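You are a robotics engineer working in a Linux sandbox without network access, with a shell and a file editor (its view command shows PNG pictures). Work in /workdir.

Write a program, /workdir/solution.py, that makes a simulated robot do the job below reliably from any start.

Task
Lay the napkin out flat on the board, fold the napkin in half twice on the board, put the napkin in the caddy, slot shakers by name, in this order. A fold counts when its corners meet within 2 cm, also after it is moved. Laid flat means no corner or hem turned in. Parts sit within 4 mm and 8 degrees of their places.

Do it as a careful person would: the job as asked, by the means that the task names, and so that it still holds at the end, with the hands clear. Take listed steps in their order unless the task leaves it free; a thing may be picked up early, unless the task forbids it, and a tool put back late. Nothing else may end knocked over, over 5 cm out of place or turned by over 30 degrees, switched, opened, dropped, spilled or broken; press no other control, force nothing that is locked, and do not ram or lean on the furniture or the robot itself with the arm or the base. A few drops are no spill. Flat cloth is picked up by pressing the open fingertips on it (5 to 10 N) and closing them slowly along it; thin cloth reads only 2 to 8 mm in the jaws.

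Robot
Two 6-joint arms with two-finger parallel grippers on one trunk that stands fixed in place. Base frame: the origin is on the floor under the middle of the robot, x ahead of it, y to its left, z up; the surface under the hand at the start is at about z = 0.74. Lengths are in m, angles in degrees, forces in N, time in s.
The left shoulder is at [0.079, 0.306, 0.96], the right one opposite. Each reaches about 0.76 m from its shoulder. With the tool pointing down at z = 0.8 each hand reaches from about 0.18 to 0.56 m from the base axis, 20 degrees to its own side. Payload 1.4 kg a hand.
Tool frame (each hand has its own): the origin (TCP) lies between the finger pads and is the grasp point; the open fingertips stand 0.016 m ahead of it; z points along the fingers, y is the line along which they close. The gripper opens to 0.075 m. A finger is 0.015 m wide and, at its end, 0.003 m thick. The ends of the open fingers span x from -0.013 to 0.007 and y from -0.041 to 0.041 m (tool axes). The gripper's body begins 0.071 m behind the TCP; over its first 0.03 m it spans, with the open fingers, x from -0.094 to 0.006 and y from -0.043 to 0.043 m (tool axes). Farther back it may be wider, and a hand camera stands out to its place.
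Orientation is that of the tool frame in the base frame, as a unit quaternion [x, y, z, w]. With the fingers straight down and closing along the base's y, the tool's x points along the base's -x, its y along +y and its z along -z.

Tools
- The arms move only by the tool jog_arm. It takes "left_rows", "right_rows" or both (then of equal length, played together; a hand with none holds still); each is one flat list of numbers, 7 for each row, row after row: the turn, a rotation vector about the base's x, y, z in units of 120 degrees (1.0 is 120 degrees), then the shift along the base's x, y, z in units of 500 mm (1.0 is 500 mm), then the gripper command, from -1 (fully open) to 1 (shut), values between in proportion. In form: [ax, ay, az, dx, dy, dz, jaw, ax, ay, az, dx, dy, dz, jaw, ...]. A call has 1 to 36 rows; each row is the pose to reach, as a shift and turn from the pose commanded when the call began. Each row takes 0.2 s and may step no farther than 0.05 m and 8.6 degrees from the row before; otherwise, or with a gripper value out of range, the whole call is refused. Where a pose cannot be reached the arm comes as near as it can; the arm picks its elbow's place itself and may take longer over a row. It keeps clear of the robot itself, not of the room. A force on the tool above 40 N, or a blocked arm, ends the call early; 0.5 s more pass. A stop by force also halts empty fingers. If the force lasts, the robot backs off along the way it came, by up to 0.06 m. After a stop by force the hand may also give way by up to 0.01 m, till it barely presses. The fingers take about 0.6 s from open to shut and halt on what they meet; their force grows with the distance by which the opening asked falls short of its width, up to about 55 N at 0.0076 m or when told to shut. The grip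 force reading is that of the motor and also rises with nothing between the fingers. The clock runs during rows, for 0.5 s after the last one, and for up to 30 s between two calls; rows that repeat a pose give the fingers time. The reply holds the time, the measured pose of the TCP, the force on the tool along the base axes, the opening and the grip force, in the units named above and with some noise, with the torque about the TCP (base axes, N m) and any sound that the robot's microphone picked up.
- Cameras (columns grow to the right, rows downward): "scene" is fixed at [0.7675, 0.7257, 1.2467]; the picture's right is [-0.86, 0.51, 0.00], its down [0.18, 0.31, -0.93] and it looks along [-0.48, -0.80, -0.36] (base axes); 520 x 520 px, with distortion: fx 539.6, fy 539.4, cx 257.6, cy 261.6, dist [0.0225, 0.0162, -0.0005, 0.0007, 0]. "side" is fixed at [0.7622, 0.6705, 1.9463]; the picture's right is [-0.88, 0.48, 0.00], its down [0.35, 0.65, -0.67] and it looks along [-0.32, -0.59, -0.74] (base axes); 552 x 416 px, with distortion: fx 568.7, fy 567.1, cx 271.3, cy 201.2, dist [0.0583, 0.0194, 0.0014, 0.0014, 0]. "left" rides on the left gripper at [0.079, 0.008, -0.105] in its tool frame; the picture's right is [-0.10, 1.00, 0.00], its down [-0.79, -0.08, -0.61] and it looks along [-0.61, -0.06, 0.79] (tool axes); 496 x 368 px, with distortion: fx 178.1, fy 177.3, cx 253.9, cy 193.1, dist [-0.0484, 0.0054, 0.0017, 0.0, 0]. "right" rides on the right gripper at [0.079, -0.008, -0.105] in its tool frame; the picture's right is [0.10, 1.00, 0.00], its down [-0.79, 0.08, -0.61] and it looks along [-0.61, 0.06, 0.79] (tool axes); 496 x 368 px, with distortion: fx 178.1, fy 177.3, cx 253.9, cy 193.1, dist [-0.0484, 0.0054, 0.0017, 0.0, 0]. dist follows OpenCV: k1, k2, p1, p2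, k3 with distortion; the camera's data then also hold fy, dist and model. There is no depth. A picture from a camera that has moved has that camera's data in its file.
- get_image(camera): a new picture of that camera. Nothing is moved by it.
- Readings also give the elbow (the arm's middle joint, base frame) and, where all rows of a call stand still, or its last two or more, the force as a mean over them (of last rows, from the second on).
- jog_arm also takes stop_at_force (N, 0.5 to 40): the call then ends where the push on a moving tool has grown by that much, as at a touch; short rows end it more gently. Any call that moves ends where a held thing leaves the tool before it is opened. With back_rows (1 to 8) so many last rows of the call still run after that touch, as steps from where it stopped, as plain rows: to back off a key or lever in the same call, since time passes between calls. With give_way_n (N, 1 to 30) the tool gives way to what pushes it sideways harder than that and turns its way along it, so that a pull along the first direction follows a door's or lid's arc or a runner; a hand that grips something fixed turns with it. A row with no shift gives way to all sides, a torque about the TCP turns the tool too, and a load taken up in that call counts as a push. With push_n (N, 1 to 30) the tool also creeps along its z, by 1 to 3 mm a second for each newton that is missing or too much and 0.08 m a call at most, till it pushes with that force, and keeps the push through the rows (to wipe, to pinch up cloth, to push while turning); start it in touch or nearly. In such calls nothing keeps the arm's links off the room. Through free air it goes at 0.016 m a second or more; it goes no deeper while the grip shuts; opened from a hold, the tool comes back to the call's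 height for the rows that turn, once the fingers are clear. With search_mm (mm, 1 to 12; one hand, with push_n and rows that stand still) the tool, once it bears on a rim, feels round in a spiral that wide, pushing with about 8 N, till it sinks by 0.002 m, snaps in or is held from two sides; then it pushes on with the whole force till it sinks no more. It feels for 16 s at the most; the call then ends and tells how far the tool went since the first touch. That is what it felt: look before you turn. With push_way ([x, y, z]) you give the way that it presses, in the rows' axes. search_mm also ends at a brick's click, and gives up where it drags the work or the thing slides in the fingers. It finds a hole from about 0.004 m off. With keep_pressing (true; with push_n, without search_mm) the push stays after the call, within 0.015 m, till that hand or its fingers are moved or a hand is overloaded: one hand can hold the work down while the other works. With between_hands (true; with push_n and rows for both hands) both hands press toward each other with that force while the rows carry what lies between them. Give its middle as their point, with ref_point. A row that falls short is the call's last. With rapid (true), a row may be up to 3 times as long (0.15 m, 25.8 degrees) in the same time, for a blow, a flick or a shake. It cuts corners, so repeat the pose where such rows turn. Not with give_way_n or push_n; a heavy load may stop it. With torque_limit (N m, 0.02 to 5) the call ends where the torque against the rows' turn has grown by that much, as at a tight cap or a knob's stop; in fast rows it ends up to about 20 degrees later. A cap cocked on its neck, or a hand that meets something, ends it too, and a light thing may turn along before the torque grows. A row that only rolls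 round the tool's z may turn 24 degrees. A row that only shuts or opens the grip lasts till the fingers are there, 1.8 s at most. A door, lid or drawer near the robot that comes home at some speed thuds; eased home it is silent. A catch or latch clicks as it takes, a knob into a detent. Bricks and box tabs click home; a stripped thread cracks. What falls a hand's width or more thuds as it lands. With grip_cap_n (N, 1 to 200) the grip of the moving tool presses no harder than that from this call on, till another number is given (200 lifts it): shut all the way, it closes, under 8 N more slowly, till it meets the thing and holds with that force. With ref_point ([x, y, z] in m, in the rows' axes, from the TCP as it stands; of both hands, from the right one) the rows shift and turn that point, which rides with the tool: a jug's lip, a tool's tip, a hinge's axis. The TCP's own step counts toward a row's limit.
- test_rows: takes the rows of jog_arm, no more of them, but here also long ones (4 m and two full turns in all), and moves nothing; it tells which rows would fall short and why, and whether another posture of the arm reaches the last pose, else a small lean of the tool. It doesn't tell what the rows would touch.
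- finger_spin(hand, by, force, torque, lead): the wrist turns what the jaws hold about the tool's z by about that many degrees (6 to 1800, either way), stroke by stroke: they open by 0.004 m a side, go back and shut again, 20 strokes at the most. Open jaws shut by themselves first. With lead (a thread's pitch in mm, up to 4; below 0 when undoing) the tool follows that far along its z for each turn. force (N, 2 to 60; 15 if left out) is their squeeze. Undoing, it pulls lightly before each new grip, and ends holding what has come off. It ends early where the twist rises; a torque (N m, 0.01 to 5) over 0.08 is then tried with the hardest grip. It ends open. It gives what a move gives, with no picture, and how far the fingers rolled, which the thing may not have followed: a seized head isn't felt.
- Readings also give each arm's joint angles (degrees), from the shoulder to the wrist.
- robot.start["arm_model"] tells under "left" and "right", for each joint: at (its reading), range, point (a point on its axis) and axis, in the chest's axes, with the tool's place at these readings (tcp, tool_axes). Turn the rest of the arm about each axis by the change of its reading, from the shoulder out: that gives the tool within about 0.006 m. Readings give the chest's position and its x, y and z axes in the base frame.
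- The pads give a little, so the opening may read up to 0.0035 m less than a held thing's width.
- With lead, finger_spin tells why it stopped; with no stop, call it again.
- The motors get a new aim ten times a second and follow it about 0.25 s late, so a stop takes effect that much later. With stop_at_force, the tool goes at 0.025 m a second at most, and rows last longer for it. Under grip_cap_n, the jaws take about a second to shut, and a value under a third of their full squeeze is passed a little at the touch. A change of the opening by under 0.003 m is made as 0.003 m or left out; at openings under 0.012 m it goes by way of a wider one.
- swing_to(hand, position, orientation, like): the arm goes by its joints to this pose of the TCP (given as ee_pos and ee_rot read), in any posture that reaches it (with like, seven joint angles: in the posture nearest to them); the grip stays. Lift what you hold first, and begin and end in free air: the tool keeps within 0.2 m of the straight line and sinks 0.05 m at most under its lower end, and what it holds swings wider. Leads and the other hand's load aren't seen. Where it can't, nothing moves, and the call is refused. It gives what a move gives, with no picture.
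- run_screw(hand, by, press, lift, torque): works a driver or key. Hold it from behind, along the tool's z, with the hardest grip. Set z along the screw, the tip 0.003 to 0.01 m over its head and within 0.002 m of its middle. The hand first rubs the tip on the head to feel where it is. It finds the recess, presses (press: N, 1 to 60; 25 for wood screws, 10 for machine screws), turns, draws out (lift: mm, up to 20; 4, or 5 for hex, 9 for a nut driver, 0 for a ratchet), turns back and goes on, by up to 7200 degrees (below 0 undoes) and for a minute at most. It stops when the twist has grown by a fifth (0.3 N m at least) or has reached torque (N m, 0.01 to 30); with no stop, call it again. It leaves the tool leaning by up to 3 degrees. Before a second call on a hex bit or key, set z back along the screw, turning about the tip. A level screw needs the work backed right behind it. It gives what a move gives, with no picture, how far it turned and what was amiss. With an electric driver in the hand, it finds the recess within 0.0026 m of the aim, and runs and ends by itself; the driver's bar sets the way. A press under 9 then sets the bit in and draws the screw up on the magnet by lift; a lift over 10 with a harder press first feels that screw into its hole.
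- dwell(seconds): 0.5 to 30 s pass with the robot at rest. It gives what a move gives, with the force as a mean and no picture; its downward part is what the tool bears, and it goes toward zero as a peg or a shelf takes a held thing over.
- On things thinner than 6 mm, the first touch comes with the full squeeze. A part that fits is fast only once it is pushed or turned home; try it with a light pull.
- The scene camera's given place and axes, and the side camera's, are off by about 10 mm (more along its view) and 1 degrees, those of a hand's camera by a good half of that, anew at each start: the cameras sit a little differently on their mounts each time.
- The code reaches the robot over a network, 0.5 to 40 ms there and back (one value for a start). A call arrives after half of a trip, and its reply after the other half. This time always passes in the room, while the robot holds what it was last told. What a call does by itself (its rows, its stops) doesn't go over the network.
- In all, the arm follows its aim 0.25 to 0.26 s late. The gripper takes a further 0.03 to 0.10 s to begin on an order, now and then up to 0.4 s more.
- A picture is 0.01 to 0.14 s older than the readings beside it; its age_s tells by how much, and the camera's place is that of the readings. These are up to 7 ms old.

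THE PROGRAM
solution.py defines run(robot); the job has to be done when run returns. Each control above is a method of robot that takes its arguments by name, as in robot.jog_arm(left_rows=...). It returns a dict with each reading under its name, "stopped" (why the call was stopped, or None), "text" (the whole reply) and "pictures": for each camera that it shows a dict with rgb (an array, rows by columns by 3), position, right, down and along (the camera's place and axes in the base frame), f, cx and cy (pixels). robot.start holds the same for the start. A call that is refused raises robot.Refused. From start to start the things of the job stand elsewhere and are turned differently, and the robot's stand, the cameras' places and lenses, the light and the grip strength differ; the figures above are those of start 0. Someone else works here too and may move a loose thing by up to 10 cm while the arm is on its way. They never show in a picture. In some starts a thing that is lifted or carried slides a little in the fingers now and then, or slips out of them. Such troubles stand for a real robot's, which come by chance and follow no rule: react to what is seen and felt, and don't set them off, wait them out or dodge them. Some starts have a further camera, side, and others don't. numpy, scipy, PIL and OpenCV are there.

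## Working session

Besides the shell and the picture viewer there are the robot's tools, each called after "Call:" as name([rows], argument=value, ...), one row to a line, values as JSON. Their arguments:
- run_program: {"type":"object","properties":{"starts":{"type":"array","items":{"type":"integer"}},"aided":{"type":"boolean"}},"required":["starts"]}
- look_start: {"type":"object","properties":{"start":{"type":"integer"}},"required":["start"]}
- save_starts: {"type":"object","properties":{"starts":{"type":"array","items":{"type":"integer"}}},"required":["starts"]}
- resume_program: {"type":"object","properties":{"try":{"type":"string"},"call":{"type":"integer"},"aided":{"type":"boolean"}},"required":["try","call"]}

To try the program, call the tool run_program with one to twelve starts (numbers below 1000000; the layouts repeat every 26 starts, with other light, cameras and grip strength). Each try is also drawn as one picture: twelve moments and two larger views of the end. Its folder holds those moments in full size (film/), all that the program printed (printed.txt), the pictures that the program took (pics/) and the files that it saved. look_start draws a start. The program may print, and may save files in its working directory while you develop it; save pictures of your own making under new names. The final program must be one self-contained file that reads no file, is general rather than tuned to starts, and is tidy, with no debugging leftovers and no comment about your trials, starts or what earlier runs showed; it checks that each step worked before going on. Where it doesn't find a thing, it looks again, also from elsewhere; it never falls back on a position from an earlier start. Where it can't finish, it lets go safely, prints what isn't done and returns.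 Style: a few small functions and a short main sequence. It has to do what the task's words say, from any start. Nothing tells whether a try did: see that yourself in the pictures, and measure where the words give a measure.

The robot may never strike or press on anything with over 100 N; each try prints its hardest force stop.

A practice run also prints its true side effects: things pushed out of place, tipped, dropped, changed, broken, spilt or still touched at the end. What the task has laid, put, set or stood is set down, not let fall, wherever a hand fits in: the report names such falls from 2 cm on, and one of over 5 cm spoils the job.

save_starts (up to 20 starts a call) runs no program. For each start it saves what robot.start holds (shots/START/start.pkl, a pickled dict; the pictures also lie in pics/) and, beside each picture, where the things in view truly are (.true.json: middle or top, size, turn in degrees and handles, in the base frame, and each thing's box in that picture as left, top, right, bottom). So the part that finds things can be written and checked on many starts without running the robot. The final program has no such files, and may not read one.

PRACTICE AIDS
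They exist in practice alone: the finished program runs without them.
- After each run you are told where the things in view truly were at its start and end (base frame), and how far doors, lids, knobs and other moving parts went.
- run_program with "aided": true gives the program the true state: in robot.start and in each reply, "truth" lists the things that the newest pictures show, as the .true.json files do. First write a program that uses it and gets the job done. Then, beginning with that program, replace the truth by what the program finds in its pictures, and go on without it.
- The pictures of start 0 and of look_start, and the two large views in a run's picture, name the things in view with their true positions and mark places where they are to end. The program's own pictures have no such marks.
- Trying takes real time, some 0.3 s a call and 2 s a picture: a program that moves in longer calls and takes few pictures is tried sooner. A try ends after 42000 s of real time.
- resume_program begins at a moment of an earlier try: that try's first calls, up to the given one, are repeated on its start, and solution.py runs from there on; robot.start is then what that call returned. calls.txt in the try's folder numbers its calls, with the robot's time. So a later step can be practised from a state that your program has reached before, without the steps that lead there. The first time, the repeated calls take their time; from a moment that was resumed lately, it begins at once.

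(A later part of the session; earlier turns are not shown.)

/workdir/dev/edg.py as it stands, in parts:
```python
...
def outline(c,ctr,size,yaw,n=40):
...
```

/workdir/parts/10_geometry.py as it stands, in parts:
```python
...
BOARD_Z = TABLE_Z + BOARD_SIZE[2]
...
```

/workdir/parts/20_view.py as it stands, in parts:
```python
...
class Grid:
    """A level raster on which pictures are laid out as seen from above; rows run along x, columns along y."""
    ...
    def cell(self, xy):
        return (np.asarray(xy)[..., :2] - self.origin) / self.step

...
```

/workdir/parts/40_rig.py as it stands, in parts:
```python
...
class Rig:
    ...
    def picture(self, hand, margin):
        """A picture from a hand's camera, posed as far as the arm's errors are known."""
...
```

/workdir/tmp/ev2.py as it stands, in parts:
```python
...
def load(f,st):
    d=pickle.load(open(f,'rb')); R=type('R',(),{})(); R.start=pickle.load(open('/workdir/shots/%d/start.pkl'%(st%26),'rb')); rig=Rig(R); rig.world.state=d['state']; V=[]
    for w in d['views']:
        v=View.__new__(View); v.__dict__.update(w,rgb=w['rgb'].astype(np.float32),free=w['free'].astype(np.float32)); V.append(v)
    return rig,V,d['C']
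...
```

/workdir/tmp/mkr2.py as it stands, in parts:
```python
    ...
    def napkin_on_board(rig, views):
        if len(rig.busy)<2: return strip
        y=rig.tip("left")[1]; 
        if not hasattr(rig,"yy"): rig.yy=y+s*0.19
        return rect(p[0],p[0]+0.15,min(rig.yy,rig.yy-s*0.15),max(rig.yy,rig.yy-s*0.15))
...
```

```bash
cd /workdir; cat exp/base.py exp/wrap.py dev/debug.py tmp/t4.py tmp/rep.py tmp/mock.py tmp/mkr2.py tmp/ev2.py
```

```text
X, Y = np.eye(3)[:2]
START = int(os.getcwd().split("start")[-1].split("_")[0]) if "start" in os.getcwd() else 0
def state(rig, tag, cams=()):
    for c in cams or ("scene",):
        im = SPY[0].get_image(camera=c)["pictures"][c]["rgb"]
        if cams: cv2.imwrite("s%03d_%s_%s.png" % (SPY[0].n, tag, c), im[..., ::-1])
    C = truth("napkin", "own_corners"); B = truth("board", "top")
    d = lambda i, j: int(round(1000 * np.linalg.norm(C[i] - C[j])))
    log("@" + tag, ((C - B) * 1000).round().astype(int).tolist(), "sides", [d(0, 1), d(1, 2), d(2, 3), d(3, 0)], "diag", [d(0, 2), d(1, 3)],
        "open", truth("napkin", "lies_open"), "top", int(1000 * (truth("napkin", "top_z") - BOARD_Z)))
    return C
def resumed(robot, run, k):
    import glob
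    return restore(robot, sorted(glob.glob("/workdir/runs/%s_start%d/cp*.pkl" % (run, START)))[k], START)[0]
def variant():
    L = open("/workdir/tmp/queue.txt").read().split("\n"); open("/workdir/tmp/queue.txt", "w").write("\n".join(L[1:]))
    log("variant", L[0]); return eval("dict(" + L[0] + ")")
def spread(C):
    return int(1000 * max(np.linalg.norm(a - b) for a in C for b in C))

def truth_now(rig):
    SPY[0].get_image(camera="scene"); return truth("napkin", "own_corners")
def pairs(rig, tag):
    """corners relative to the board, in the order far-left, near-left, near-right, far-right of the flat napkin"""
    C = truth_now(rig)[[1, 2, 3, 0]]; D = ((C - board_top(rig)[:3, 3]) * 1000).round().astype(int)
    log("#" + tag, D.tolist(), "L", (D[0] - D[1]).tolist(), "R", (D[3] - D[2]).tolist(), "spread", spread(C)); return C
AID = [True]
def note(rig, tag, views, napkin=None, point=None):
    C = None
    line = ""
    if SPY[0].truth:
        C = truth("napkin", "own_corners"); B = board_top(rig)[:3, 3]
        err = [int(1000 * np.linalg.norm((C - p)[:, :2], axis=1).min()) for p in napkin.corners] if napkin else None
        line = "z%s open %.2f err %s" % (((C - B)[:, 2] * 1000).round().astype(int), truth("napkin", "lies_open"), np.array(err))
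    if napkin: log("@" + tag[:6], line, "A%.2f" % napkin.area, (napkin.sides() * 1000).astype(int), "b%s" % np.array([int(1000 * napkin.bluntness(k)) for k in range(4)]))
    pickle.dump(dict(views=[dict(v.__dict__, rgb=v.rgb.astype(np.float16), free=v.free.astype(np.uint8)) for v in views], state=rig.world.state, C=C, open=truth("napkin", "lies_open") if C is not None else 0), open("k%03d_%s.pkl" % (SPY[0].n, tag), "wb"))
    z = BOARD_Z if point is None else point[2]
    g = Grid(board_top(rig)[:3, 3] if point is None else point, (0.44, 0.44) if point is None else (0.3, 0.3), 0.001); P = [g.picture(v, z + 0.002) for v in views]
    w = [s * (1e-6 + np.exp(-np.linalg.norm(g.xy - v.place[:2] - [0.05, 0], axis=-1) / 0.01 + 20)) for (c, s), v in zip(P, views)]
    im = np.clip(sum(c * k[..., None] for (c, s), k in zip(P, w)) / (sum(w)[..., None] + 1e-12), 0, 255).astype(np.uint8)[..., ::-1].copy()
    for c in [] if C is None else C: cv2.circle(im, tuple(int(k) for k in g.cell(c)[::-1]), 4, (0, 255, 0), 1)
    for c in napkin.corners if napkin else []: cv2.circle(im, tuple(int(k) for k in g.cell(c)[::-1]), 2, (255, 255, 0), -1)
    cv2.imwrite("s%03d_%s.png" % (SPY[0].n, tag), im[::-1, ::-1]); checkpoint(rig)
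TAG = ["start"]
_nob = napkin_on_board
def napkin_on_board(rig, views):
    n = _nob(rig, views); RIG[:] = [rig]; note(rig, TAG[0], views, n); return n
_pick_up = pick_up
ROCK = []
def rocked(rig, axes): ROCK.append([round(float(a @ rig.reading[h + "_torque"]) * 100) for h, a in axes.items()] + [round(rig.reading[h + "_contact_force"][2]) for h in axes])
def pick_up(rig, pinches, *a, **k):
    ROCK[:] = []; ok = _pick_up(rig, pinches, *a, **k); log("rock", np.array(ROCK).T.tolist())
    log("pick", ok, [(h[0], "t%d" % round(np.degrees(np.arccos(-p.pose(rig, h)[2, 2]))), ((rig.tip(h) - p.middle - p.drift * p.bite)[:2] * 1000).round().astype(int).tolist(), rig.gap(h)) for h, p in pinches.items()])
    return ok
def tagged(name):
    f = globals()[name]
    def g(*a, **k):
        TAG[0] = name[:11]; return f(*a, **k)
    globals()[name] = g
for name in ("draw_corners_out", "unroll_corner", "first_fold", "push_away", "turn_strip", "second_fold"): tagged(name)

PAR = dict(A=(0.02, 0.064), tip2=(0.016, -0.02, 0.003), span=0.118, lands=2, unlean=0)
def mm(v): return (np.asarray(v) * 1000).round().astype(int).tolist()
def swivelled(rig, hand):
    C = truth_now(rig); d = C[1] + C[2] - C[0] - C[3]; log("swiv", round(heading_of(d)), "tq", round(100 * rig.read_pose(hand)[:3, 0] @ rig.reading[hand + "_torque"]), "F", rig.reading[hand + "_contact_force"], "rock", [r[0] for r in ROCK]); ROCK[:] = []
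def hanging(rig):
    rig.grip({h: 0.0 for h in HANDS}, rows=2); C = truth_now(rig); log("HANG", mm(C[2] - C[1]))
def landed(rig):
    C = truth_now(rig); log("LAND", mm(C[2] - C[1]), "sep", int(1000 * np.linalg.norm(rig.tip("left") - rig.tip("right")))); TAG[0] = "landed"
    napkin_on_board(rig, [rig.look(hand) for hand in HANDS]); TAG[0] = "second_fold"
def snap2(tag, cam="scene"):
    im = SPY[0].get_image(camera=cam)["pictures"][cam]
    if cam != "scene":
        return cv2.imwrite("s%03d_%s.png" % (SPY[0].n, tag), cv2.resize(im["rgb"][10:330, 94:414], (440, 440))[..., ::-1])
    v = View(im); u = v.project(truth("napkin", "own_corners").mean(0) + 0.02 * UP).astype(int)
    a = np.pad(im["rgb"], ((120, 120), (120, 120), (0, 0)))[u[1]:u[1] + 240, u[0]:u[0] + 240]
    if a.size: cv2.imwrite("s%03d_%s.png" % (SPY[0].n, tag), cv2.resize(a, (440, 440))[..., ::-1])
def probe(tag):
    rig = RIG[0]; snap2("p" + tag); C = truth("napkin", "own_corners"); B = board_top(rig)[:3, 3]
    log("#" + tag, ((C - B) * 1000).round().astype(int).tolist(), "tips", [((rig.tip(h) - B) * 1000).round().astype(int).tolist() for h in HANDS], [rig.gap(h) for h in HANDS]); return C
def result(rig, tag):
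    C = truth_now(rig); D = ((C - board_top(rig)[:3, 3]) * 1000).round().astype(int)
    order = min(([0, 1, 2, 3], [0, 3, 1, 2], [0, 2, 1, 3]), key=lambda o: np.linalg.norm(D[o[0]] - D[o[1]]) + np.linalg.norm(D[o[2]] - D[o[3]]))
    log("=" + tag, D.tolist(), "pairs", [(D[order[k]] - D[order[k + 1]]).tolist() for k in (0, 2)], "spread", spread(C), "open", truth("napkin", "lies_open"), "top", int(1000 * (truth("napkin", "top_z") - BOARD_Z)))

def shaker_truth(rig):
    SPY[0].get_image(camera="scene"); return {t["name"].split()[0]: t for t in SPY[0].truth if t["name"].endswith("shaker")}
def in_caddy(p):
    c = [t for t in SPY[0].truth + SPY[0].start.get("truth", []) if t["name"] == "caddy"][0]; o = np.array(c["top"]) + [0.036, 0, -0.006] if "top" in c else np.array(c["centre"]) - [0, 0, 0.015]
    return np.array(p) - o
def held_truth():
    S = [t for t in SPY[0].truth if t["name"].endswith("shaker")]
    t = max(S, key=lambda t: t["centre"][2]) if HELD[0] is None else ([t for t in S if t["name"].startswith(HELD[0])] or [None])[0]
    return t and (t["name"][:3], (in_caddy(t["centre"]) * 1000).round().astype(int).tolist(), t["tilt"])
HELD = [None]
def aligned(rig, hand, miss):
    if SPY[0].truth: log("  miss", (miss * 1000).round(1), "true", held_truth(), "gap", rig.gap(hand))
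def pressed(rig, hand, h):
    snap2("pressed", hand)
    if SPY[0].truth: log("  pressed %.1f" % (h * 1000), "true", held_truth(), "F", rig.reading[hand + "_contact_force"])
def taken(rig, hand, tilt, name):
    HELD[0] = name; log("taken", hand, tilt, name, hand and rig.gap(hand), hand and hand in rig.loads and (rig.loads[hand][8:].mean(0) * 1000).round(1)); checkpoint(rig)
_look = Rig.look
def look(self, hand, rough=False):
    v = _look(self, hand, rough)
    if TAG[0] == "shakers":
        pickle.dump(dict(view=dict(v.__dict__, rgb=v.rgb.astype(np.float16), free=v.free.astype(np.uint8)), state=self.world.state, hand=hand, truth=SPY[0].truth, load=self.loads.get(hand)), open("v%03d.pkl" % SPY[0].n, "wb"))
    return v
Rig.look = look
_cbp = cap_by_parallax
def cap_by_parallax(views, near):
    r = _cbp(views, near); log("  cap", None if r is None else ((r - near) * 1000).round(1), None if r is None else round(r[2], 3)); return r
def stage(rig, name, f, *a):
    try: return f(rig, *a)
    except Unfinished as e: log("UNFINISHED", name, e)
def saved_napkin(rig, run, call):
    import glob
    views = []
    for d in pickle.load(open(glob.glob("/workdir/runs/%s_start%d/k%03d_*.pkl" % (run, START, call))[0], "rb"))["views"]:
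        v = View.__new__(View); v.__dict__.update(d, rgb=d["rgb"].astype(np.float32), free=d["free"].astype(np.float32)); views.append(v)
    return _nob(rig, views)
def at_call(robot, run, call):
    rig = restore(robot, "/workdir/runs/%s_start%d/cp%03d.pkl" % (run, START, call), START)[0]; log("clock", time.strftime("%H:%M:%S")); return rig


# ---- development only
import pickle, os, time, sys, traceback
np.set_printoptions(suppress=True, linewidth=200, precision=3)
class Spy:
    def __init__(s, robot):
        s.r, s.start, s.Refused, s.n = robot, robot.start, robot.Refused, 0
        s.truth = robot.start.get("truth"); s.calls = []; s.t = 0; s.boards = [t for t in s.truth or [] if t["name"] == "board"]
    def __getattr__(s, name):
        def call(**kw):
            if s.t > CAP[0]: raise TimeoutError("cap")
            r = getattr(s.r, name)(**kw); s.n += 1; s.t = r.get("t", s.t)
            if r.get("truth"): s.truth = r["truth"]
            s.boards = s.boards or [t for t in s.truth or [] if t["name"] == "board"]
            if r.get("stopped"): log("STOPPED", r["stopped"])
            for k in r:
                if "out of reach" in k or "short" in k: log(k, r[k])
            s.calls.append((name, kw, {k: v for k, v in r.items() if k != "pictures"}))
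            return r
        return call
SPY = [None]; CAP = [1500]
def log(*a):
    with open("log.txt", "a") as f: print("[%d %.0fs]" % (SPY[0].n, SPY[0].t), *a, file=f)
def truth(name, key="centre"):
    v = np.array([t[key] for t in SPY[0].truth if t["name"] == name and key in t][0])
    if RIG and key in ("centre", "top", "own_corners", "corners"):
        b = [t for t in SPY[0].boards if "yaw" in t][0]
        v = apply(RIG[0].world.frame("board") @ np.linalg.inv(pose([*b.get("top", b.get("centre"))[:2], TABLE_Z], turn(np.radians(b["yaw"] + 90) * UP))), v)
    return v
RIG = []; LIGHT = [None]
def snap(tag, cams=("scene",)):
    for c in cams:
        if c in ("side",) and c not in SIDE: continue
        im = SPY[0].get_image(camera=c)["pictures"][c]["rgb"]
        cv2.imwrite("s%03d_%s_%s.png" % (SPY[0].n, tag, c), im[..., ::-1])
    t = [t for t in SPY[0].truth or [] if t["name"] == "napkin"]
    if t: log("snap", tag, t[0]["own_corners"], {k: v for k, v in t[0].items() if k not in ("own_corners", "corners", "name")})
SIDE = ["side"]
def keep(tag, obj):
    pickle.dump(obj.__dict__ if isinstance(obj, View) else obj, open("k%03d_%s.pkl" % (SPY[0].n, tag), "wb"))
def checkpoint(rig, **extra):
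    pickle.dump(({k: v for k, v in rig.__dict__.items() if k not in ("robot", "world")}, rig.world.state, rig.world.covariance, dict(extra, start=LIGHT[0], boards=SPY[0].boards)), open("cp%03d.pkl" % SPY[0].n, "wb"))
    log("checkpoint")
def restore(robot, path, start):
    class R0: pass
    d, state, covariance, extra = pickle.load(open(path, "rb"))
    r0 = R0(); r0.start = extra.get("start") or pickle.load(open("/workdir/shots/%d/start.pkl" % start, "rb")); LIGHT[0] = dict(r0.start, pictures={})
    rig = Rig(r0); rig.world.state, rig.world.covariance = state, covariance
    if extra.get("boards"): SPY[0].boards = extra["boards"]
    rig.__dict__.update(d); rig.robot = robot
    RIG[:] = [rig]
    if 'left_ee_pos' in robot.start: rig.reading = robot.start
    return rig, extra
def run(robot):
    SPY[0] = Spy(robot); LIGHT[0] = dict(robot.start, pictures={})
    try: experiment(SPY[0])
    except Exception: log(traceback.format_exc())
    finally: pickle.dump(SPY[0].calls, open("calls.pkl", "wb"))
import sys,glob,re,numpy as np,ast
# page flips: everything mirrored to s=+1; held corners (lower, upper layer) relative to the near tip, and to the lower bottom corner
f=lambda v:'(%s)'%','.join(map(str,v))
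for d in sorted(glob.glob('/workdir/runs/%s_*'%sys.argv[1]),key=lambda d:(int(d.split('start')[-1])%26,d)):
    L=open(d+'/log.txt').read().split('\n'); st=int(d.split('start')[-1]); V=[l.split(' V ')[1] for l in L if ' V ' in l]
    S=[int(l.split()[-1]) for l in L if '] side ' in l]; s=S[0] if S else (1 if st%26 in (2,9,14,19,5) else -1)
    M=np.array([1,s,1]); held,stay=([0,3],[1,2]) if s>0 else ([1,2],[0,3]); out=[]
    for l in L:
        m=re.search(r'[=#](\w+) (\[\[.*?\]\])(?: tips (\[\[.*?\]\]))?',l)
        if not m or not re.fullmatch(sys.argv[2],m.group(1)): continue
        t=m.group(1); C=np.array(ast.literal_eval(m.group(2)))*M
        if t in('strip','again'): out.append('%s A%s B%s top%s'%(t,f(C[held[1]]-C[held[0]]),f(C[stay[1]]-C[stay[0]]),l.split()[-1]))
        elif m.group(3):
            tip=np.array(ast.literal_eval(m.group(3)))[0 if s>0 else 1]*M
            out.append('%s %s%s'%(t,f(C[held[0]]-tip),f(C[held[1]]-tip))+(' tip%s'%f(tip-C[stay[0]]) if t in('downA',) else ''))
        else: o=C[stay[0]]*[1,1,0]; out.append('%s B%s A%s%s S%d'%(t,f(C[stay[1]]-o),f(C[held[0]]-o),f(C[held[1]]-o),max(np.linalg.norm(a-b) for a in C for b in C)))
    print(st,re.sub(r"[' ]","",V[0]),'gaps',' '.join('/'.join(re.findall(r'\], 0\.(\d+)\)',l)) for l in L if '] pick' in l),'STOP'*any('STOPPED' in l for l in L)); print('   ',' | '.join(out))
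import sys,glob,cv2,numpy as np,re
# usage: rep.py run 'logregex' 'pat,pat' width rows_per_start(last n pictures) [starts]
run,rx,pats,w=sys.argv[1],sys.argv[2],sys.argv[3],int(sys.argv[4]); per=int(sys.argv[5]) if len(sys.argv)>5 else 1
ds=sorted((d for r in run.split(',') for d in glob.glob('/workdir/runs/%s_*'%r)),key=lambda d:(d.split('/')[-1][:3],int(d.split('start')[-1])))
if len(sys.argv)>6: ds=[d for d in ds if d.split('start')[-1] in sys.argv[6].split(',')]
rows=[]
for d in ds:
    s=d.split('start')[-1]
    if rx:
        for l in open(d+'/log.txt'):
            if re.search(rx,l): print(s,re.sub(r', ',',',l.rstrip().split('] ',1)[-1])[:210])
    ims=[]
    for p in pats.split(',') if pats else []:
        fs=sorted(glob.glob(d+'/s[0-9]*_'+p+'.png')); im=cv2.imread(fs[-1]) if fs else np.zeros((w,w,3),np.uint8)
        im=cv2.resize(im,(w,w),interpolation=cv2.INTER_AREA); cv2.putText(im,s+' '+p,(3,12),0,0.42,(0,255,255),1); ims.append(im)
    if ims: rows.append(np.hstack(ims))
if rows:
    while len(rows)%per: rows.append(rows[0]*0)
    cv2.imwrite('/workdir/tmp/m.png',np.vstack([np.hstack(rows[i:i+per]) for i in range(0,len(rows),per)]))
"""Ideal kinematic stand-in for the robot: catches errors and tells leans and misses."""
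import glob, pickle, json, sys, os, time
for f in sorted(glob.glob('/workdir/parts/*.py')): exec(open(f).read())
np.set_printoptions(suppress=True, linewidth=200, precision=3)
def log(*a): VERB and print("   ", *a)
VERB = 0
def probe(tag):
    r = RIG[0]; OUT.append("%s[%s]" % (tag, " ".join("%s%d" % (h[0], round(np.degrees(np.arccos(min(1, -r.tool(h)[2, 2]))))) + ("!%d" % (1000 * r.robot.miss[h]) if r.robot.miss[h] > 0.002 else "") for h in HANDS)))
    r.robot.miss = dict.fromkeys(HANDS, 0)
def snap2(*a): pass
def rocked(*a): pass
class Fake:
    def __init__(s, k):
        s.start = pickle.load(open(f'/workdir/shots/{k}/start.pkl', 'rb')); s.r = dict(s.start); s.miss = dict.fromkeys(HANDS, 0); s.t = 0
        s.arms = {h: Arm(s.start["arm_model"][h], s.start["chest position"]) for h in HANDS}
    def jog_arm(s, **kw):
        s.r = dict(s.r, stopped=None, text="")
        for h in HANDS:
            if h + "_rows" in kw:
                rows = np.reshape(kw[h + "_rows"], (-1, 7)); assert len(rows) <= 36; A = pose(s.r[h + "_ee_pos"], Rotation.from_quat(s.r[h + "_ee_rot"]).as_matrix()); n = len(rows)
                for row in rows[::-3][::-1]:
                    T = nudged(A, np.r_[row[3:6] * 0.5, np.radians(row[:3] * 120)]); q, m = s.arms[h].solve(T); s.miss[h] = max(s.miss[h], m)
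                if "push_n" in kw: T[2, 3] -= apply(T, TIP)[2] - BOARD_Z
                s.r[h + "_ee_pos"], s.r[h + "_ee_rot"] = T[:3, 3], Rotation.from_matrix(T[:3, :3]).as_quat()
                s.r[h + "_joint angles"] = np.insert(np.degrees(q), 2, 0); s.r[h + "_finger_gap"] = max((1 - row[6]) / 2 * 0.075, 0.003)
        s.t += 0.2 * n + 0.5
        return s.r
    def test_rows(s, **kw): return dict(text="every row is in reach")
RIG = []; OUT = []
def make(k):
    rig = Rig(Fake(k)); T = {}; RIG[:] = [rig]; OUT[:] = []
    for f in glob.glob(f'/workdir/shots/{k}/pics/*.true.json'):
        for t in json.load(open(f))['things']: T.setdefault(t['name'], t)
    c = np.array(T['caddy'].get('top', T['caddy'].get('centre'))); c[0] += 0.036 * ('top' in T['caddy']); b = T['board'].get('top', T['board'].get('centre'))
    rig.world.reset("board", b); rig.world.reset("caddy", c); rig.look = lambda *a, **k: None; rig.things = T
    return rig
def rect(x0, x1, y0, y1):
    g = Grid(((x0 + x1) / 2, (y0 + y1) / 2), (0.5, 0.5), 0.001)
    return Napkin((g.xy[..., 0] > x0) & (g.xy[..., 0] < x1) & (g.xy[..., 1] > y0) & (g.xy[..., 1] < y1), g, BOARD_Z)
SEEN = [None]
def napkin_on_board(rig, views): return SEEN[0]
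exec(open('/workdir/tmp/mock.py').read())
exec(open('/workdir/exp/r2.py').read())
def mm(v): return v
def result(*a): pass
_l=level
def level(rig,hands,rows=10):
    for h in hands: rig.robot.r[h+"_torque"]=np.zeros(3)
    _l(rig,hands,rows)
TAG=[0]; VERB=int(os.environ.get("VERB",0))
for st,V in VARIANTS.items():
    k=st%26; rig = make(k); B = board_top(rig)[:3, 3]; s=1 if B[1]>=0 else -1
    p = [max(B[0]-0.129,0.345),B[1]]; strip = rect(p[0], p[0] + 0.15, p[1] - 0.155, p[1] + 0.155)
    def napkin_on_board(rig, views):
        if len(rig.busy)<2: return strip
        y=rig.tip("left")[1]; 
        if not hasattr(rig,"yy"): rig.yy=y+s*0.19
        return rect(p[0],p[0]+0.15,min(rig.yy,rig.yy-s*0.15),max(rig.yy,rig.yy-s*0.15))
    page_fold(rig,strip,V); probe("end"); print(k, B[:2], V, "%.0fs" % rig.robot.t, *OUT)
import glob,pickle,sys
for f in sorted(glob.glob('/workdir/parts/*.py')): exec(open(f).read())
def load(f,st):
    d=pickle.load(open(f,'rb')); R=type('R',(),{})(); R.start=pickle.load(open('/workdir/shots/%d/start.pkl'%(st%26),'rb')); rig=Rig(R); rig.world.state=d['state']; V=[]
    for w in d['views']:
        v=View.__new__(View); v.__dict__.update(w,rgb=w['rgb'].astype(np.float32),free=w['free'].astype(np.float32)); V.append(v)
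    return rig,V,d['C']
def end_frame(napkin, side, yaw):
    k = np.argmax(napkin.outline @ direction(yaw + 135 * side))
    hem = napkin.stretch(k - 100, k - 15) if napkin.outline[k - 50] @ direction(yaw) > napkin.outline[(k + 50) % len(napkin.outline)] @ direction(yaw) else napkin.stretch(k + 15, k + 100)
    return napkin.outline[k], wrap(heading_of(fit_line(hem)), 180)
if __name__=='__main__':
  for d in sorted(glob.glob('/workdir/runs/115_*')):
    st=int(d.split('start')[-1]); s=1 if st%26==2 else -1; out=[]
    for f in sorted(glob.glob(d+'/k*_fold2.pkl'))[1:]:
        rig,V,C=load(f,st); c=C[1] if s>0 else C[0]
        if len(V)==2: V=[V[0 if s>0 else 1]]
        n=napkin_on_board(rig,V)
        if n is None: out.append('none'); continue
        p,y=end_frame(n,s,0); out.append('%s %d'%(((p-c)[:2]*1000*[1,s]).round().astype(int).tolist(),y*s))
    print(st,out)
```

```bash
cd /workdir; cat parts/70_shaker_sight.py parts/80_shakers.py
```

```text
# ---------------------------------------------------------------- seeing the shakers

SHAKER_RADIUS, SHAKER_HEIGHT = 0.018, 0.076
CAP_HEIGHTS = TABLE_Z + SHAKER_HEIGHT + np.array([0, 0.01, BOARD_SIZE[2]])      # on the table, the stand, the board
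SLOT_FEET = np.array([[0.136, y, 0.006] for y in np.linspace(0.1, -0.1, 5)])    # in the caddy's frame
NAME_TONES = {"cheese": (0.1, 0.6), "chili": (0.45, 0.03), "basil": (-0.25, 0.25), "garlic": (0, 0), "fennel": (-0.17, -0.27)}
NAMES = list(NAME_TONES)


def name_misfits(view, points):
    """How far the colour at these points is from that of each name."""
    rgb, seen = view.colours(points)
    if seen.mean() < 0.5:
        return np.zeros(len(NAMES))
    return np.linalg.norm(np.array(list(NAME_TONES.values())) - np.median(tones(rgb[seen])[1:], axis=1), axis=1)


def body_misfits(view, top):
    """The same for the side of a standing shaker; a view from straight above counts for nothing."""
    eye = view.place - top
    points = [top + SHAKER_RADIUS * direction(heading_of(eye) + angle) - depth * UP
              for angle in range(-40, 41, 20) for depth in np.linspace(0.024, 0.07, 9)]
    return name_misfits(view, np.array(points)) * np.clip(np.linalg.norm(unit(eye)[:2]) - 0.2, 0, 0.3)


def edge_field(light, step):
    """The direction of edges, as complex numbers of the doubled angle and of a size up to one."""
    slope = [ndimage.gaussian_filter(light, 0.0008 / step, order=order) / step for order in ((1, 0), (0, 1))]
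    slope = slope[0] + 1j * slope[1]
    return slope ** 2 / (np.abs(slope) ** 2 + 30 ** 2)


def match_edges(field, pattern):
    pattern = pattern / np.abs(pattern).sum()
    return cv2.filter2D(field.real, -1, pattern.real) + cv2.filter2D(field.imag, -1, pattern.imag)


def cap_scores(view, grid, z):
    """How much each place looks like a cap: up to one for its seven holes, and up to one for its rim."""
    rgb, seen = grid.picture(view, z)
    light = np.log(rgb.mean(-1) + 8)
    spoke = Grid((0, 0), (0.04, 0.04), grid.step).xy @ [1, 1j]
    rim = match_edges(edge_field(light, grid.step), np.exp(2j * np.angle(spoke) - ((np.abs(spoke) - 0.0155) / 0.0014) ** 2))
    dots = ndimage.gaussian_filter(light, 0.0022 / grid.step) - ndimage.gaussian_filter(light, 0.0008 / grid.step)
    face, holes = np.abs(spoke) < 0.0125, 0
    for angle in range(0, 60, 6):
        places = np.r_[0, 0.0084 * np.exp(1j * np.radians(angle + np.arange(0, 360, 60)))]
        pattern = np.exp(-(np.abs(spoke[..., None] - places) / 0.0021) ** 2).sum(-1)
        pattern = face * (pattern - pattern[face].mean())
        holes = np.maximum(holes, cv2.filter2D(dots, -1, pattern / np.linalg.norm(pattern)))
    return seen * (rim + holes / np.sqrt(cv2.filter2D(dots ** 2, -1, 1.0 * face) + 1e-3))


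def cap_near(view, top, least=0.85):
    """The cap that a view shows close to this point, taken to be at the point's height."""
    grid = Grid(top, (0.1, 0.1), 0.0005)
    score = cap_scores(view, grid, top[2]) * (np.linalg.norm(grid.xy - top[:2], axis=-1) < 0.025)
    return at_height(grid.peak(score), top[2]) if score.max() > least else None


def caps_around(views, middle):
    """The rough places of all caps that these views show around a point."""
    grid, z, tops = Grid(middle, (0.6, 0.5), 0.001), CAP_HEIGHTS[1], []
    score = np.max([cap_scores(view, grid, z) for view in views], axis=0)
    while score.max() > 1.05:
        tops.append(at_height(grid.peak(score), z))
        score[np.linalg.norm(grid.xy - tops[-1][:2], axis=-1) < 0.03] = 0
    return tops


def cap_by_parallax(views, near):
    """The exact place of a cap from two views: its height is the one at which both agree."""
    tops = [cap_near(view, near) for view in views]
    if any(top is None for top in tops):
        return None
    first, second = (top + np.outer(CAP_HEIGHTS - top[2], (top - view.place) / (top - view.place)[2])
                     for top, view in zip(tops, views))
    apart = np.linalg.norm(first - second, axis=1)
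    return cap_near(views[1], second[apart.argmin()]) if apart.min() < 0.006 else None


def slot_top(rig, foot):
    return apply(rig.world.frame("caddy"), foot + SHAKER_HEIGHT * UP)


def look_at_slots(rig):
    middle = apply(rig.world.frame("caddy"), SLOT_FEET[2] + 0.04 * UP)
    hand = rig.nearer(middle)
    rig.openings[hand] = 0.0
    return [rig.look_at(hand, middle + y * LEFT, 0.94, rig.bearing(hand, middle) / 2) for y in (0.04, -0.04)]


def read_labels(rig):
    """The foot of each name's slot, in the caddy's frame."""
    views, label = look_at_slots(rig), np.array([[x, y, 0.024] for x in (-0.042, -0.037, -0.032) for y in np.linspace(-0.018, 0.018, 13)])
    misfits = np.array([sum(name_misfits(view, apply(rig.world.frame("caddy"), foot + label)) for view in views) for foot in SLOT_FEET])
    if not misfits.any(1).all():
        raise Unfinished("the labels of the slots cannot be read")
    return {NAMES[name]: SLOT_FEET[slot] for slot, name in zip(*linear_sum_assignment(misfits))}


def unslotted(rig, slots):
    """The names whose shakers are not seen standing in their slots."""
    views = look_at_slots(rig)

    def is_slotted(name, top):
        caps = [cap_near(view, top, 1.0) for view in views]
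        return any(cap is not None and np.linalg.norm(cap - top) < 0.008 for cap in caps) and \
            NAMES[sum(body_misfits(view, top) for view in views).argmin()] == name
    return [name for name, foot in slots.items() if not is_slotted(name, slot_top(rig, foot))]


def search_views(rig):
    """Pairs of views of one part of the table after another, first of the part beside the board."""
    board, caddy = board_top(rig)[:3, 3], rig.world.frame("caddy")[:3, 3]
    away = unit((board - caddy) * LEFT)
    for middle in (board + 0.32 * away, board, board + 0.5 * away, caddy, caddy - 0.25 * away):
        hand = rig.nearer(middle)
        rig.openings[hand] = 0.0
        points = [at_height(middle + x * AHEAD, 0.8) for x in (-0.13, 0.1)]
        yield middle, [rig.look_at(hand, point, 0.98, rig.bearing(hand, point) / 2) for point in points]


# ---------------------------------------------------------------- handling the shakers

GRIP_DEPTH = 0.012                                 # how far below its top a shaker is held
CARRY_Z = 0.9


def grip_poses(rig, hand, top, tilt, offsets):
    """Those poses for holding a standing shaker that the hand can take; `offsets` turn it from facing straight out."""
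    poses = (tool_pose(top - GRIP_DEPTH * UP, rig.bearing(hand, top) + offset, tilt, held=np.zeros(3)) for offset in offsets)
    return [T for T in poses if all(rig.reaches(hand, shifted(T, z * UP)) for z in (0.04, 0)) and rig.allows(hand, T)]


def least_tilt(rig, hand, tops, most=54):
    """The least tilt with which the hand can hold a shaker at all these places; close to its base it leans inward."""
    distances = [rig.distance(hand, top) for top in tops]
    if min(distances) < 0.215:
        tilts, offsets = range(0, -31, -6), (0, 105, -105)
    else:
        tilts, offsets = range(3 * max(int((max(distances) - 0.52) / 0.012), 0), most + 1, 3), (0,)
    return next((tilt for tilt in tilts if all(grip_poses(rig, hand, top, tilt, offsets) for top in tops)), None)


def roomiest_grip(rig, hand, top, tilt, neighbours):
    """The pose for holding a shaker that keeps the fingers off its neighbours, or None."""
    def room(T):
        fingers = apply(T, [[-0.004, -0.032, 0], [-0.004, 0.032, 0]])
        return min([0.036] + [np.linalg.norm((finger - beside)[:2]) for finger in fingers for beside in neighbours])
    return max(grip_poses(rig, hand, top, tilt, sorted(range(-105, 106, 15), key=abs)), key=room, default=None)


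def holds_shaker(rig, hand):
    return 0.03 < rig.gap(hand) < 0.04


def clamp(rig, hand, target):
    """Lowers the open hand to this pose and shuts it; returns whether it holds a shaker."""
    if not rig.go({hand: target}, 0.08):
        rig.settle({hand: target}, 0.001)
        rig.grip({hand: 0.0}, grip_cap_n=30)
        rig.grip({hand: 0.0}, rows=3)
    return holds_shaker(rig, hand)


def release(rig, hand):
    rig.loads.pop(hand, None)
    rig.grip({hand: 2 * SHAKER_RADIUS + 0.008})
    rig.grip({hand: 2 * SHAKER_RADIUS + 0.008}, rows=2)
    rig.rise([hand], CLEAR_Z, 0.08)


def note_load(rig, hand, top, axis):
    """Notes where the held shaker is in the hand; the jaws have centred it between them."""
    top, axis = apply(np.linalg.inv(rig.tool(hand)), top) * [1, 0, 1], unit(axis @ rig.tool(hand)[:3, :3] * [1, 0, 1])
    ring = [SHAKER_RADIUS * (np.cos(a) * LEFT + np.sin(a) * np.cross(axis, LEFT)) for a in np.arange(8) * np.pi / 4]
    rig.loads[hand] = np.r_[top - SHAKER_HEIGHT * axis + ring, top + ring]


def take_standing(rig, hand, top, tilt, neighbours):
    """Looks closely at a standing shaker and grips it; returns its name, or None if it is not in the hand."""
    target = roomiest_grip(rig, hand, top, tilt, neighbours)
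    above = shifted(target, 0.055 * UP)
    aside = 0.08 * above[:3, 1] * np.sign(above[:3, 1] @ (AHEAD / 2 - top))
    rig.openings[hand] = 0.058
    rig.travel({hand: shifted(above, aside + 0.02 * UP)})
    views = [rig.look(hand)]
    rig.go({hand: above})
    views.append(rig.look(hand))
    found = cap_by_parallax(views, top)
    if found is None:
        return None
    name = NAMES[sum(body_misfits(view, found) for view in views).argmin()]
    found += (rig.tool(hand) - views[1].tool)[:3, 3]
    rig.go({hand: shifted(target, found - top + 0.035 * UP)}, 0.1)
    if not clamp(rig, hand, shifted(target, found - top)):
        release(rig, hand)
        return None
    note_load(rig, hand, found, UP)
    return name


def held_foot(rig, hand, tool):
    return apply(tool, rig.loads[hand][:8].mean(0))


def set_down(rig, hand, target, height):
    """Carries the held shaker to this pose but for a little height; returns whether it is still in the hand."""
    rig.travel({hand: shifted(target, (height + 0.02) * UP)}, CARRY_Z)
    rig.go({hand: shifted(target, height * UP)}, 0.08)
    return holds_shaker(rig, hand)


def stand_on_board(rig, hand, target):
    if set_down(rig, hand, target, 0.008):
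        rig.grip({hand: 0.0}, rows=7, **pressing(3))
    release(rig, hand)


def insert(rig, hand, target, foot):
    """Brings the held shaker over its slot by sight and lowers it in; returns whether it is seated."""
    def height():
        return held_foot(rig, hand, rig.tool(hand))[2] - TABLE_Z - foot[2]

    for _ in range(3):
        if not set_down(rig, hand, target, 0.036):
            return False
        for _ in range(4):
            seen = held_foot(rig, hand, rig.look(hand).tool)
            miss = apply(rig.world.frame("caddy"), foot + 0.033 * UP) - seen
            aligned(rig, hand, miss)
            if np.linalg.norm(miss * [1, 1, 0.3]) < 0.001:
                break
            rig.go({hand: shifted(rig.tool(hand), miss)}, 0.05)
        rig.grip({hand: 0.0}, rows=15, **pressing(4))
        pressed(rig, hand, height())
        if height() > 0.012:
            rig.grip({hand: 0.0}, rows=15, search_mm=5, **pressing(8))
            pressed(rig, hand, height())
        if height() < 0.012:
            return True
    return False


def relay_top(rig):
    """The place on the board where one hand leaves a shaker for the other."""
    return onto_board(rig, (0.38, 0), 0.06) + SHAKER_HEIGHT * UP


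def move_shaker(rig, name, top, neighbours, slots):
    """Takes a standing shaker to its slot, or to the board if no hand reaches both; returns where it is left."""
    goal, most = slot_top(rig, slots[name]), 27 if neighbours else 54
    plans = [(hand, least_tilt(rig, hand, [top, place], most))
             for place in (goal, relay_top(rig)) for hand in sorted(HANDS, key=lambda hand: rig.distance(hand, goal if place is goal else top))]
    plans.append((rig.nearer(top), least_tilt(rig, rig.nearer(top), [top, relay_top(rig)])))
    hand, tilt = next((plan for plan in plans if plan[1] is not None), (None, None))
    name = hand and take_standing(rig, hand, top, tilt, neighbours)
    taken(rig, hand, tilt, name)
    if not name:
        return None
    goal = slot_top(rig, slots[name])
    target = roomiest_grip(rig, hand, goal, tilt, [goal + 0.05 * LEFT, goal - 0.05 * LEFT])
    if target is not None and insert(rig, hand, target, slots[name]):
        release(rig, hand)
        return name, None
    stand_on_board(rig, hand, roomiest_grip(rig, hand, relay_top(rig), tilt, neighbours))
    return name, relay_top(rig)


def find_standing(rig):
    """The name and top of the nearest shaker that stands outside the slots, and the tops around it."""
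    for middle, views in search_views(rig):
        tops = [top for top in caps_around(views, middle) if min(np.linalg.norm(top - slot_top(rig, foot)) for foot in SLOT_FEET) > 0.025]
        if tops:
            tops.sort(key=lambda top: rig.distance(rig.nearer(middle), top))
            return NAMES[sum(body_misfits(view, tops[0]) for view in views).argmin()], tops[0], tops[1:]
    return None


def slot_shakers(rig):
    slots = read_labels(rig)
    missing = set(NAMES)
    for _ in range(9):
        found = find_standing(rig)
        if not found:
            break
        moved = move_shaker(rig, *found, slots)
        if moved and moved[1] is not None:
            moved = move_shaker(rig, *moved, [], slots)
        if moved and moved[1] is None:
            missing.discard(moved[0])
        if not missing:
            break
    missing = unslotted(rig, slots)
    if missing:
        raise Unfinished("not in their slots: " + ", ".join(missing))
```

```bash
cd /workdir; python3 tmp/t4.py 115 'strip|heldE|top2|mid|low|freeE|downA|opened|square'; ls runs/115_start2431; grep -E '^\[.*\] (#|=|span|pull|lower|lean)' runs/115_start2431/log.txt | cut -c1-220
```

```text
3044 {A:(push,0.023),low:1} gaps 0015/0018 0022 0026 
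    strip A(5,30,12) B(1,-6,6) top19 | heldE (-13,-27,-6)(-3,6,-3) | top2 (-3,-40,-45)(-6,3,-3) | mid (11,-73,-51)(-3,-2,0) | low (15,-70,4)(-4,-3,-1) | freeE (13,-69,-2)(-3,-2,-2) | downA (16,-75,6)(-5,-4,0) tip(59,8,15) | opened (12,-74,4)(-11,3,-2) | square B(2,-3,6) A(72,-67,21)(49,4,11) S100
3070 {A:(push,0.03),low:1} gaps 0017/0017 0019 0019 
    strip A(12,6,9) B(0,-8,1) top15 | heldE (3,-2,-4)(2,-5,11) | top2 (3,-4,-3)(3,6,10) | mid (4,-2,-4)(4,8,8) | low (5,-2,-3)(5,7,9) | freeE (4,-1,-4)(5,8,9) | downA (4,-1,-4)(6,10,6) tip(17,-23,15) | opened (1,-8,10)(-8,-1,9) | square B(-1,-8,1) A(12,-100,6)(12,-18,26) S100
3096 {A:(push,0.038),low:1,E:0.035} gaps 0017/0017 0021 0023 
    strip A(5,9,1) B(-3,-10,7) top15 | heldE (1,-1,-3)(-9,-6,-9) | top2 (3,-3,-1)(-1,-20,-1) | mid (3,1,-2)(0,-16,-2) | low (3,0,-1)(-1,-17,-2) | freeE (2,1,-1)(-2,-16,-1) | downA (2,0,-2)(-3,-17,1) tip(75,5,17) | opened (-3,12,7)(-12,-7,12) | square B(1,-11,8) A(66,27,14)(53,18,26) S75
3122 {A:(pleat,0.035),low:1,lean:45,z:0.028} gaps 0018/002 0018 0025 STOP
    strip A(8,6,11) B(-5,-8,11) top15 | heldE (-6,-7,-3)(-6,5,14) | top2 (-6,-10,-2)(-9,5,12) | mid (5,-6,6)(-7,5,16) | low (6,-7,6)(-7,5,15) | freeE (6,-5,5)(-7,7,13) | downA (6,-1,6)(-7,13,9) tip(13,-29,26) | opened (15,4,-4)(-11,12,-3) | square B(-5,-3,2) A(31,-22,20)(2,-17,25) S44
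2378 {A:(push,0.026),low:1,lean:45} gaps 0016/0019 0019 0022 
    strip A(-2,4,2) B(9,-9,1) top15 | heldE (-3,2,2)(-9,6,12) | top2 (-1,1,3)(-10,1,12) | mid (-1,0,2)(-10,1,12) | low (0,1,2)(-8,1,12) | freeE (1,1,2)(-8,1,12) | downA (1,4,1)(-8,8,9) tip(30,-16,16) | opened (-16,5,-7)(-25,12,2) | square B(3,-10,2) A(15,-12,7)(3,-2,7) S20
2404 {A:(push,0.038),low:1} gaps 0016/0021 0023 0025 
    strip A(-8,7,1) B(4,-12,1) top15 | heldE (2,-2,7)(-2,4,-3) | top2 (4,6,6)(-2,-4,0) | mid (4,6,6)(-2,-4,-1) | low (5,7,4)(-1,-3,-2) | freeE (5,6,3)(-1,-4,-3) | downA (6,6,2)(-2,-3,-2) tip(33,-33,20) | opened (-2,10,2)(-13,-1,13) | square B(4,-7,1) A(27,-21,13)(3,-22,22) S36
2430 {A:(hem,0.024),E:0.022} gaps 0016/0018 0018 0018 
    strip A(-7,13,5) B(4,-7,1) top15 | heldE (-9,2,2)(-19,10,4) | top2 (-9,3,2)(-19,10,3) | mid (-11,3,2)(-20,9,2) | low (-10,2,1)(-19,10,2) | freeE (-10,2,1)(-19,11,2) | downA (-10,3,1)(-16,14,0) tip(8,-27,18) | opened (-16,0,6)(-19,21,-6) | square B(1,-3,2) A(-7,-26,24)(-10,-5,13) S35
2456 {A:(push,0.019),low:1,lean:15} gaps 0015/0022 002 0022 
    strip A(-9,7,1) B(4,-9,1) top15 | heldE (0,3,3)(-7,9,7) | top2 (0,3,3)(-9,-2,8) | mid (1,4,2)(-9,-1,7) | low (3,4,1)(-7,-1,7) | freeE (3,4,2)(-7,-1,7) | downA (4,4,2)(-4,0,10) tip(13,-14,17) | opened (13,4,9)(-17,1,17) | square B(4,-13,1) A(17,-7,32)(-5,-5,34) S36
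2405 {A:(push,0.023),low:1,E:0.022} gaps 0/0021 0/0021 0013/0021 
    
2431 {A:(push,0.03)} gaps 0019/0022 0022 0015 
    strip A(4,5,1) B(-2,-15,0) top14 | heldE (-7,6,3)(-10,7,11) | top2 (-7,-2,5)(-12,0,12) | mid (-7,0,4)(-12,1,10) | low (-5,-1,5)(-10,1,12) | freeE (-5,-1,4)(-11,1,11) | downA (-5,1,6)(-9,3,13) tip(27,-15,16) | opened (-15,4,2)(-20,11,7) | square B(-4,-17,1) A(7,-10,6)(-1,-3,1) S17
2457 {A:(hem,0.02),low:1} gaps 0019/0015 0023 0023 
    strip A(-3,4,0) B(4,-8,1) top16 | heldE (-8,4,0)(-19,6,3) | top2 (-8,4,-2)(-19,6,1) | mid (-9,1,-1)(-21,3,2) | low (-9,0,0)(-20,3,3) | freeE (-9,0,0)(-20,3,3) | downA (-9,2,2)(-20,5,5) tip(19,-25,15) | opened (-11,-10,2)(-19,17,1) | square B(-5,-13,1) A(8,-41,18)(-3,-26,18) S45
2483 {A:(pleat,0.035),lean:45,z:0.028,E:0.022} gaps 0018/0016 0022 0 0022 0021 STOP
    strip A(-3,1,0) B(-2,-11,0) top14 | heldE (-9,-4,7)(-14,-10,3) | top2 (3,-2,12)(9,-10,15) | mid (3,1,13)(6,-3,18) | low (2,-2,12)(5,-6,16)
calls.pkl
calls.txt
cp017.pkl
cp027.pkl
cp037.pkl
cp050.pkl
cp061.pkl
cp073.pkl
cp086.pkl
cp099.pkl
cp110.pkl
cp131.pkl
cp134.pkl
cp144.pkl
cp162.pkl
cp184.pkl
cp187.pkl
cp205.pkl
film
film.png
k017_start.pkl
k027_draw_corner.pkl
k037_draw_corner.pkl
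k050_draw_corner.pkl
k061_draw_corner.pkl
k073_unroll_corn.pkl
k086_draw_corner.pkl
k099_draw_corner.pkl
k110_draw_corner.pkl
k131_first_fold.pkl
k134_first_fold.pkl
k144_strip.pkl
k162_fold2.pkl
k184_fold2.pkl
k187_fold2.pkl
k205_square.pkl
log.txt
pics
printed.txt
s017_start.png
s027_draw_corner.png
s037_draw_corner.png
s050_draw_corner.png
s061_draw_corner.png
s073_unroll_corn.png
s086_draw_corner.png
s099_draw_corner.png
s110_draw_corner.png
s131_first_fold.png
s134_first_fold.png
s137_pplaced.png
s144_strip.png
s158_pheldA.png
s159_heldA.png
s162_fold2.png
s179_pheldE.png
s181_ptop2.png
s182_top2.png
s184_fold2.png
s186_pmid.png
s187_fold2.png
s189_plow.png
s192_pfreeE.png
s196_pdownA.png
s197_downA.png
s199_popened.png
s205_square.png
solution.py
[137 180s] #placed [[-108, -150, 1], [-84, 167, 1], [-62, 145, 1], [-103, -134, 13]] tips [[-66, 145, 11], [-101, -132, 12]] [0.0019, 0.0022]
[145 191s] =strip [[-109, -137, 1], [-99, 184, 1], [-95, 179, 2], [-111, -122, 1]] pairs [[2, -15, 0], [-4, 5, -1]] spread 321 open 0.51 top 14
[158 206s] #heldA [[-111, -130, 1], [-80, 159, 16], [-78, 160, 24], [-114, -114, 1]] tips [[-167, 779, 209], [-76, 161, 9]] [0.0385, 0.0022]
[179 230s] #heldE [[-115, -124, 1], [-76, 157, 18], [-79, 156, 26], [-117, -107, 1]] tips [[48, 153, 11], [-69, 163, 15]] [0.0015, 0.0022]
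[179 230s] span [127, 7]
[179 230s] pull 0.1
[181 234s] #top2 [[-140, 26, 1], [-84, 215, 117], [-89, 213, 124], [-139, 42, 1]] tips [[32, 226, 87], [-77, 213, 112]] [0.0015, 0.0022]
[186 238s] #mid [[-140, 26, 1], [-116, 87, 74], [-121, 86, 80], [-139, 42, 1]] tips [[7, 79, 68], [-109, 87, 70]] [0.0015, 0.0022]
[187 238s] lower [-136, 28, 0] [-1, -2, 0]
[189 240s] #low [[-141, 28, 1], [-117, 43, 28], [-122, 41, 35], [-142, 46, 2]] tips [[10, 39, 19], [-112, 42, 23]] [0.0015, 0.0022]
[192 243s] #freeE [[-141, 28, 1], [-117, 43, 27], [-123, 41, 34], [-143, 46, 2]] tips [[45, 133, 116], [-112, 42, 23]] [0.03, 0.0022]
[196 245s] #downA [[-142, 29, 1], [-120, 43, 23], [-124, 41, 30], [-146, 46, 2]] tips [[46, 134, 116], [-115, 44, 17]] [0.03, 0.0022]
[197 245s] lean 32
[199 247s] #opened [[-142, 29, 1], [-132, 41, 18], [-137, 34, 23], [-146, 46, 1]] tips [[46, 134, 116], [-117, 45, 16]] [0.03, 0.0303]
[206 255s] =square [[-142, 29, 1], [-135, 39, 6], [-143, 32, 1], [-146, 46, 1]] pairs [[1, -3, 0], [11, -7, 5]] spread 17 open 0.27 top 24
```

```bash
cd /workdir; cat > tmp/v5.py <<'E'
exec(open('/workdir/tmp/ev2.py').read().split("if __name__")[0])
rows=[]
for st in (2378,2431,2404,2456,2457,3070):
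    d='/workdir/runs/115_start%d'%st; s=1 if st%26==2 else -1; ims=[]
    for f in sorted(glob.glob(d+'/k*_fold2.pkl'))[1:3]:
        rig,V,C=load(f,st)
        v=V[0 if s>0 else 1] if len(V)==2 else V[0]
        c=C[1] if s>0 else C[0]
        g=Grid(c+[0.05,-s*0.03,0],(0.3,0.3),0.001); rgb,seen=g.picture(v,BOARD_Z+0.002); im=np.clip(rgb*(0.5+0.5*seen[...,None]),0,255).astype(np.uint8)[...,::-1].copy()
        n=napkin_on_board(rig,[v])
        for p in n.outline[::3]: cv2.circle(im,tuple(int(k) for k in g.cell(p)[::-1]),0,(255,255,0),-1)
        for p in C: cv2.circle(im,tuple(int(k) for k in g.cell(p)[::-1]),3,(0,255,0),1)
        ims+=[cv2.resize(np.clip(v.rgb,0,255).astype(np.uint8)[...,::-1],(405,301)),im[::-1,::-1]]
    rows.append(np.hstack(ims))
cv2.imwrite('/workdir/tmp/m.png',np.vstack(rows))
E
python3 tmp/v5.py; for r in 090 091 092 093 094; do for d in runs/${r}_*; do [ -f $d/log.txt ] && echo -n "$(basename $d):$(grep -m1 FLAT $d/log.txt | sed 's/.* \([0-9]*\)s\].*/\1/') "; done; echo; done 2>/dev/null; grep -l FLAT runs/*/log.txt | while read f; do s=$(echo $f | sed 's/.*start\([0-9]*\).*/\1/'); r=$(echo $f | cut -c6-8); t=$(grep -m1 FLAT $f | sed 's/.* \([0-9]*\)s\].*/\1/'); [ $r -ge 085 ] && echo "$((s%26)) $t"; done | sort -n | awk '{a[$1]=a[$1]" "$2} END{for(k in a) print k":"a[k]}' | sort -n
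```

```text
090_start11: 
091_start14: 
092_start11:241 092_start12:89 092_start4:154 092_start7:153 
093_start7: 
094_start10:162 094_start12:151 094_start13:141 094_start14:282 094_start2:100 094_start21:297 094_start5:165 094_start7:152 094_start9:225 
2: n n n n n n n 100 100 100 100 100 100 100 100 100 100 100 100 100 100 100 100 100 100 101 101 101 101 101 101 101 101 101 102 102 102 194 327 94 94 94 95 95 95 95 95 95 95 95 95 95 96 96 96 96 96 96 96 96 96 96 96 96 96 96 96 96 97 97 97 97 97 97 97 97 97 97 97 97 97 97 97 97 97 97 98 98 98 98 98 98 98 98 98 98 98 98 98 98 98 98 98 98 98 98 98 98 98 99 99 99 99 99 99 99 99 99 99 99 99
4: 154
5: 165
7: 151 152 152 152 153 154 155 155 171 86 88 89 90 90 90 92
9: 225
10: n n 162 164
11: 241
12: 150 151 151 151 151 153 154 154 154 156 158 89 90 90 91 91 91 92 92 94 95 96
13: n 141 141 143 143 145 145 147 147 148 149 149 150 150 150 152 84 84 86 86 86 87 88 89
14: 282
21: 297
```

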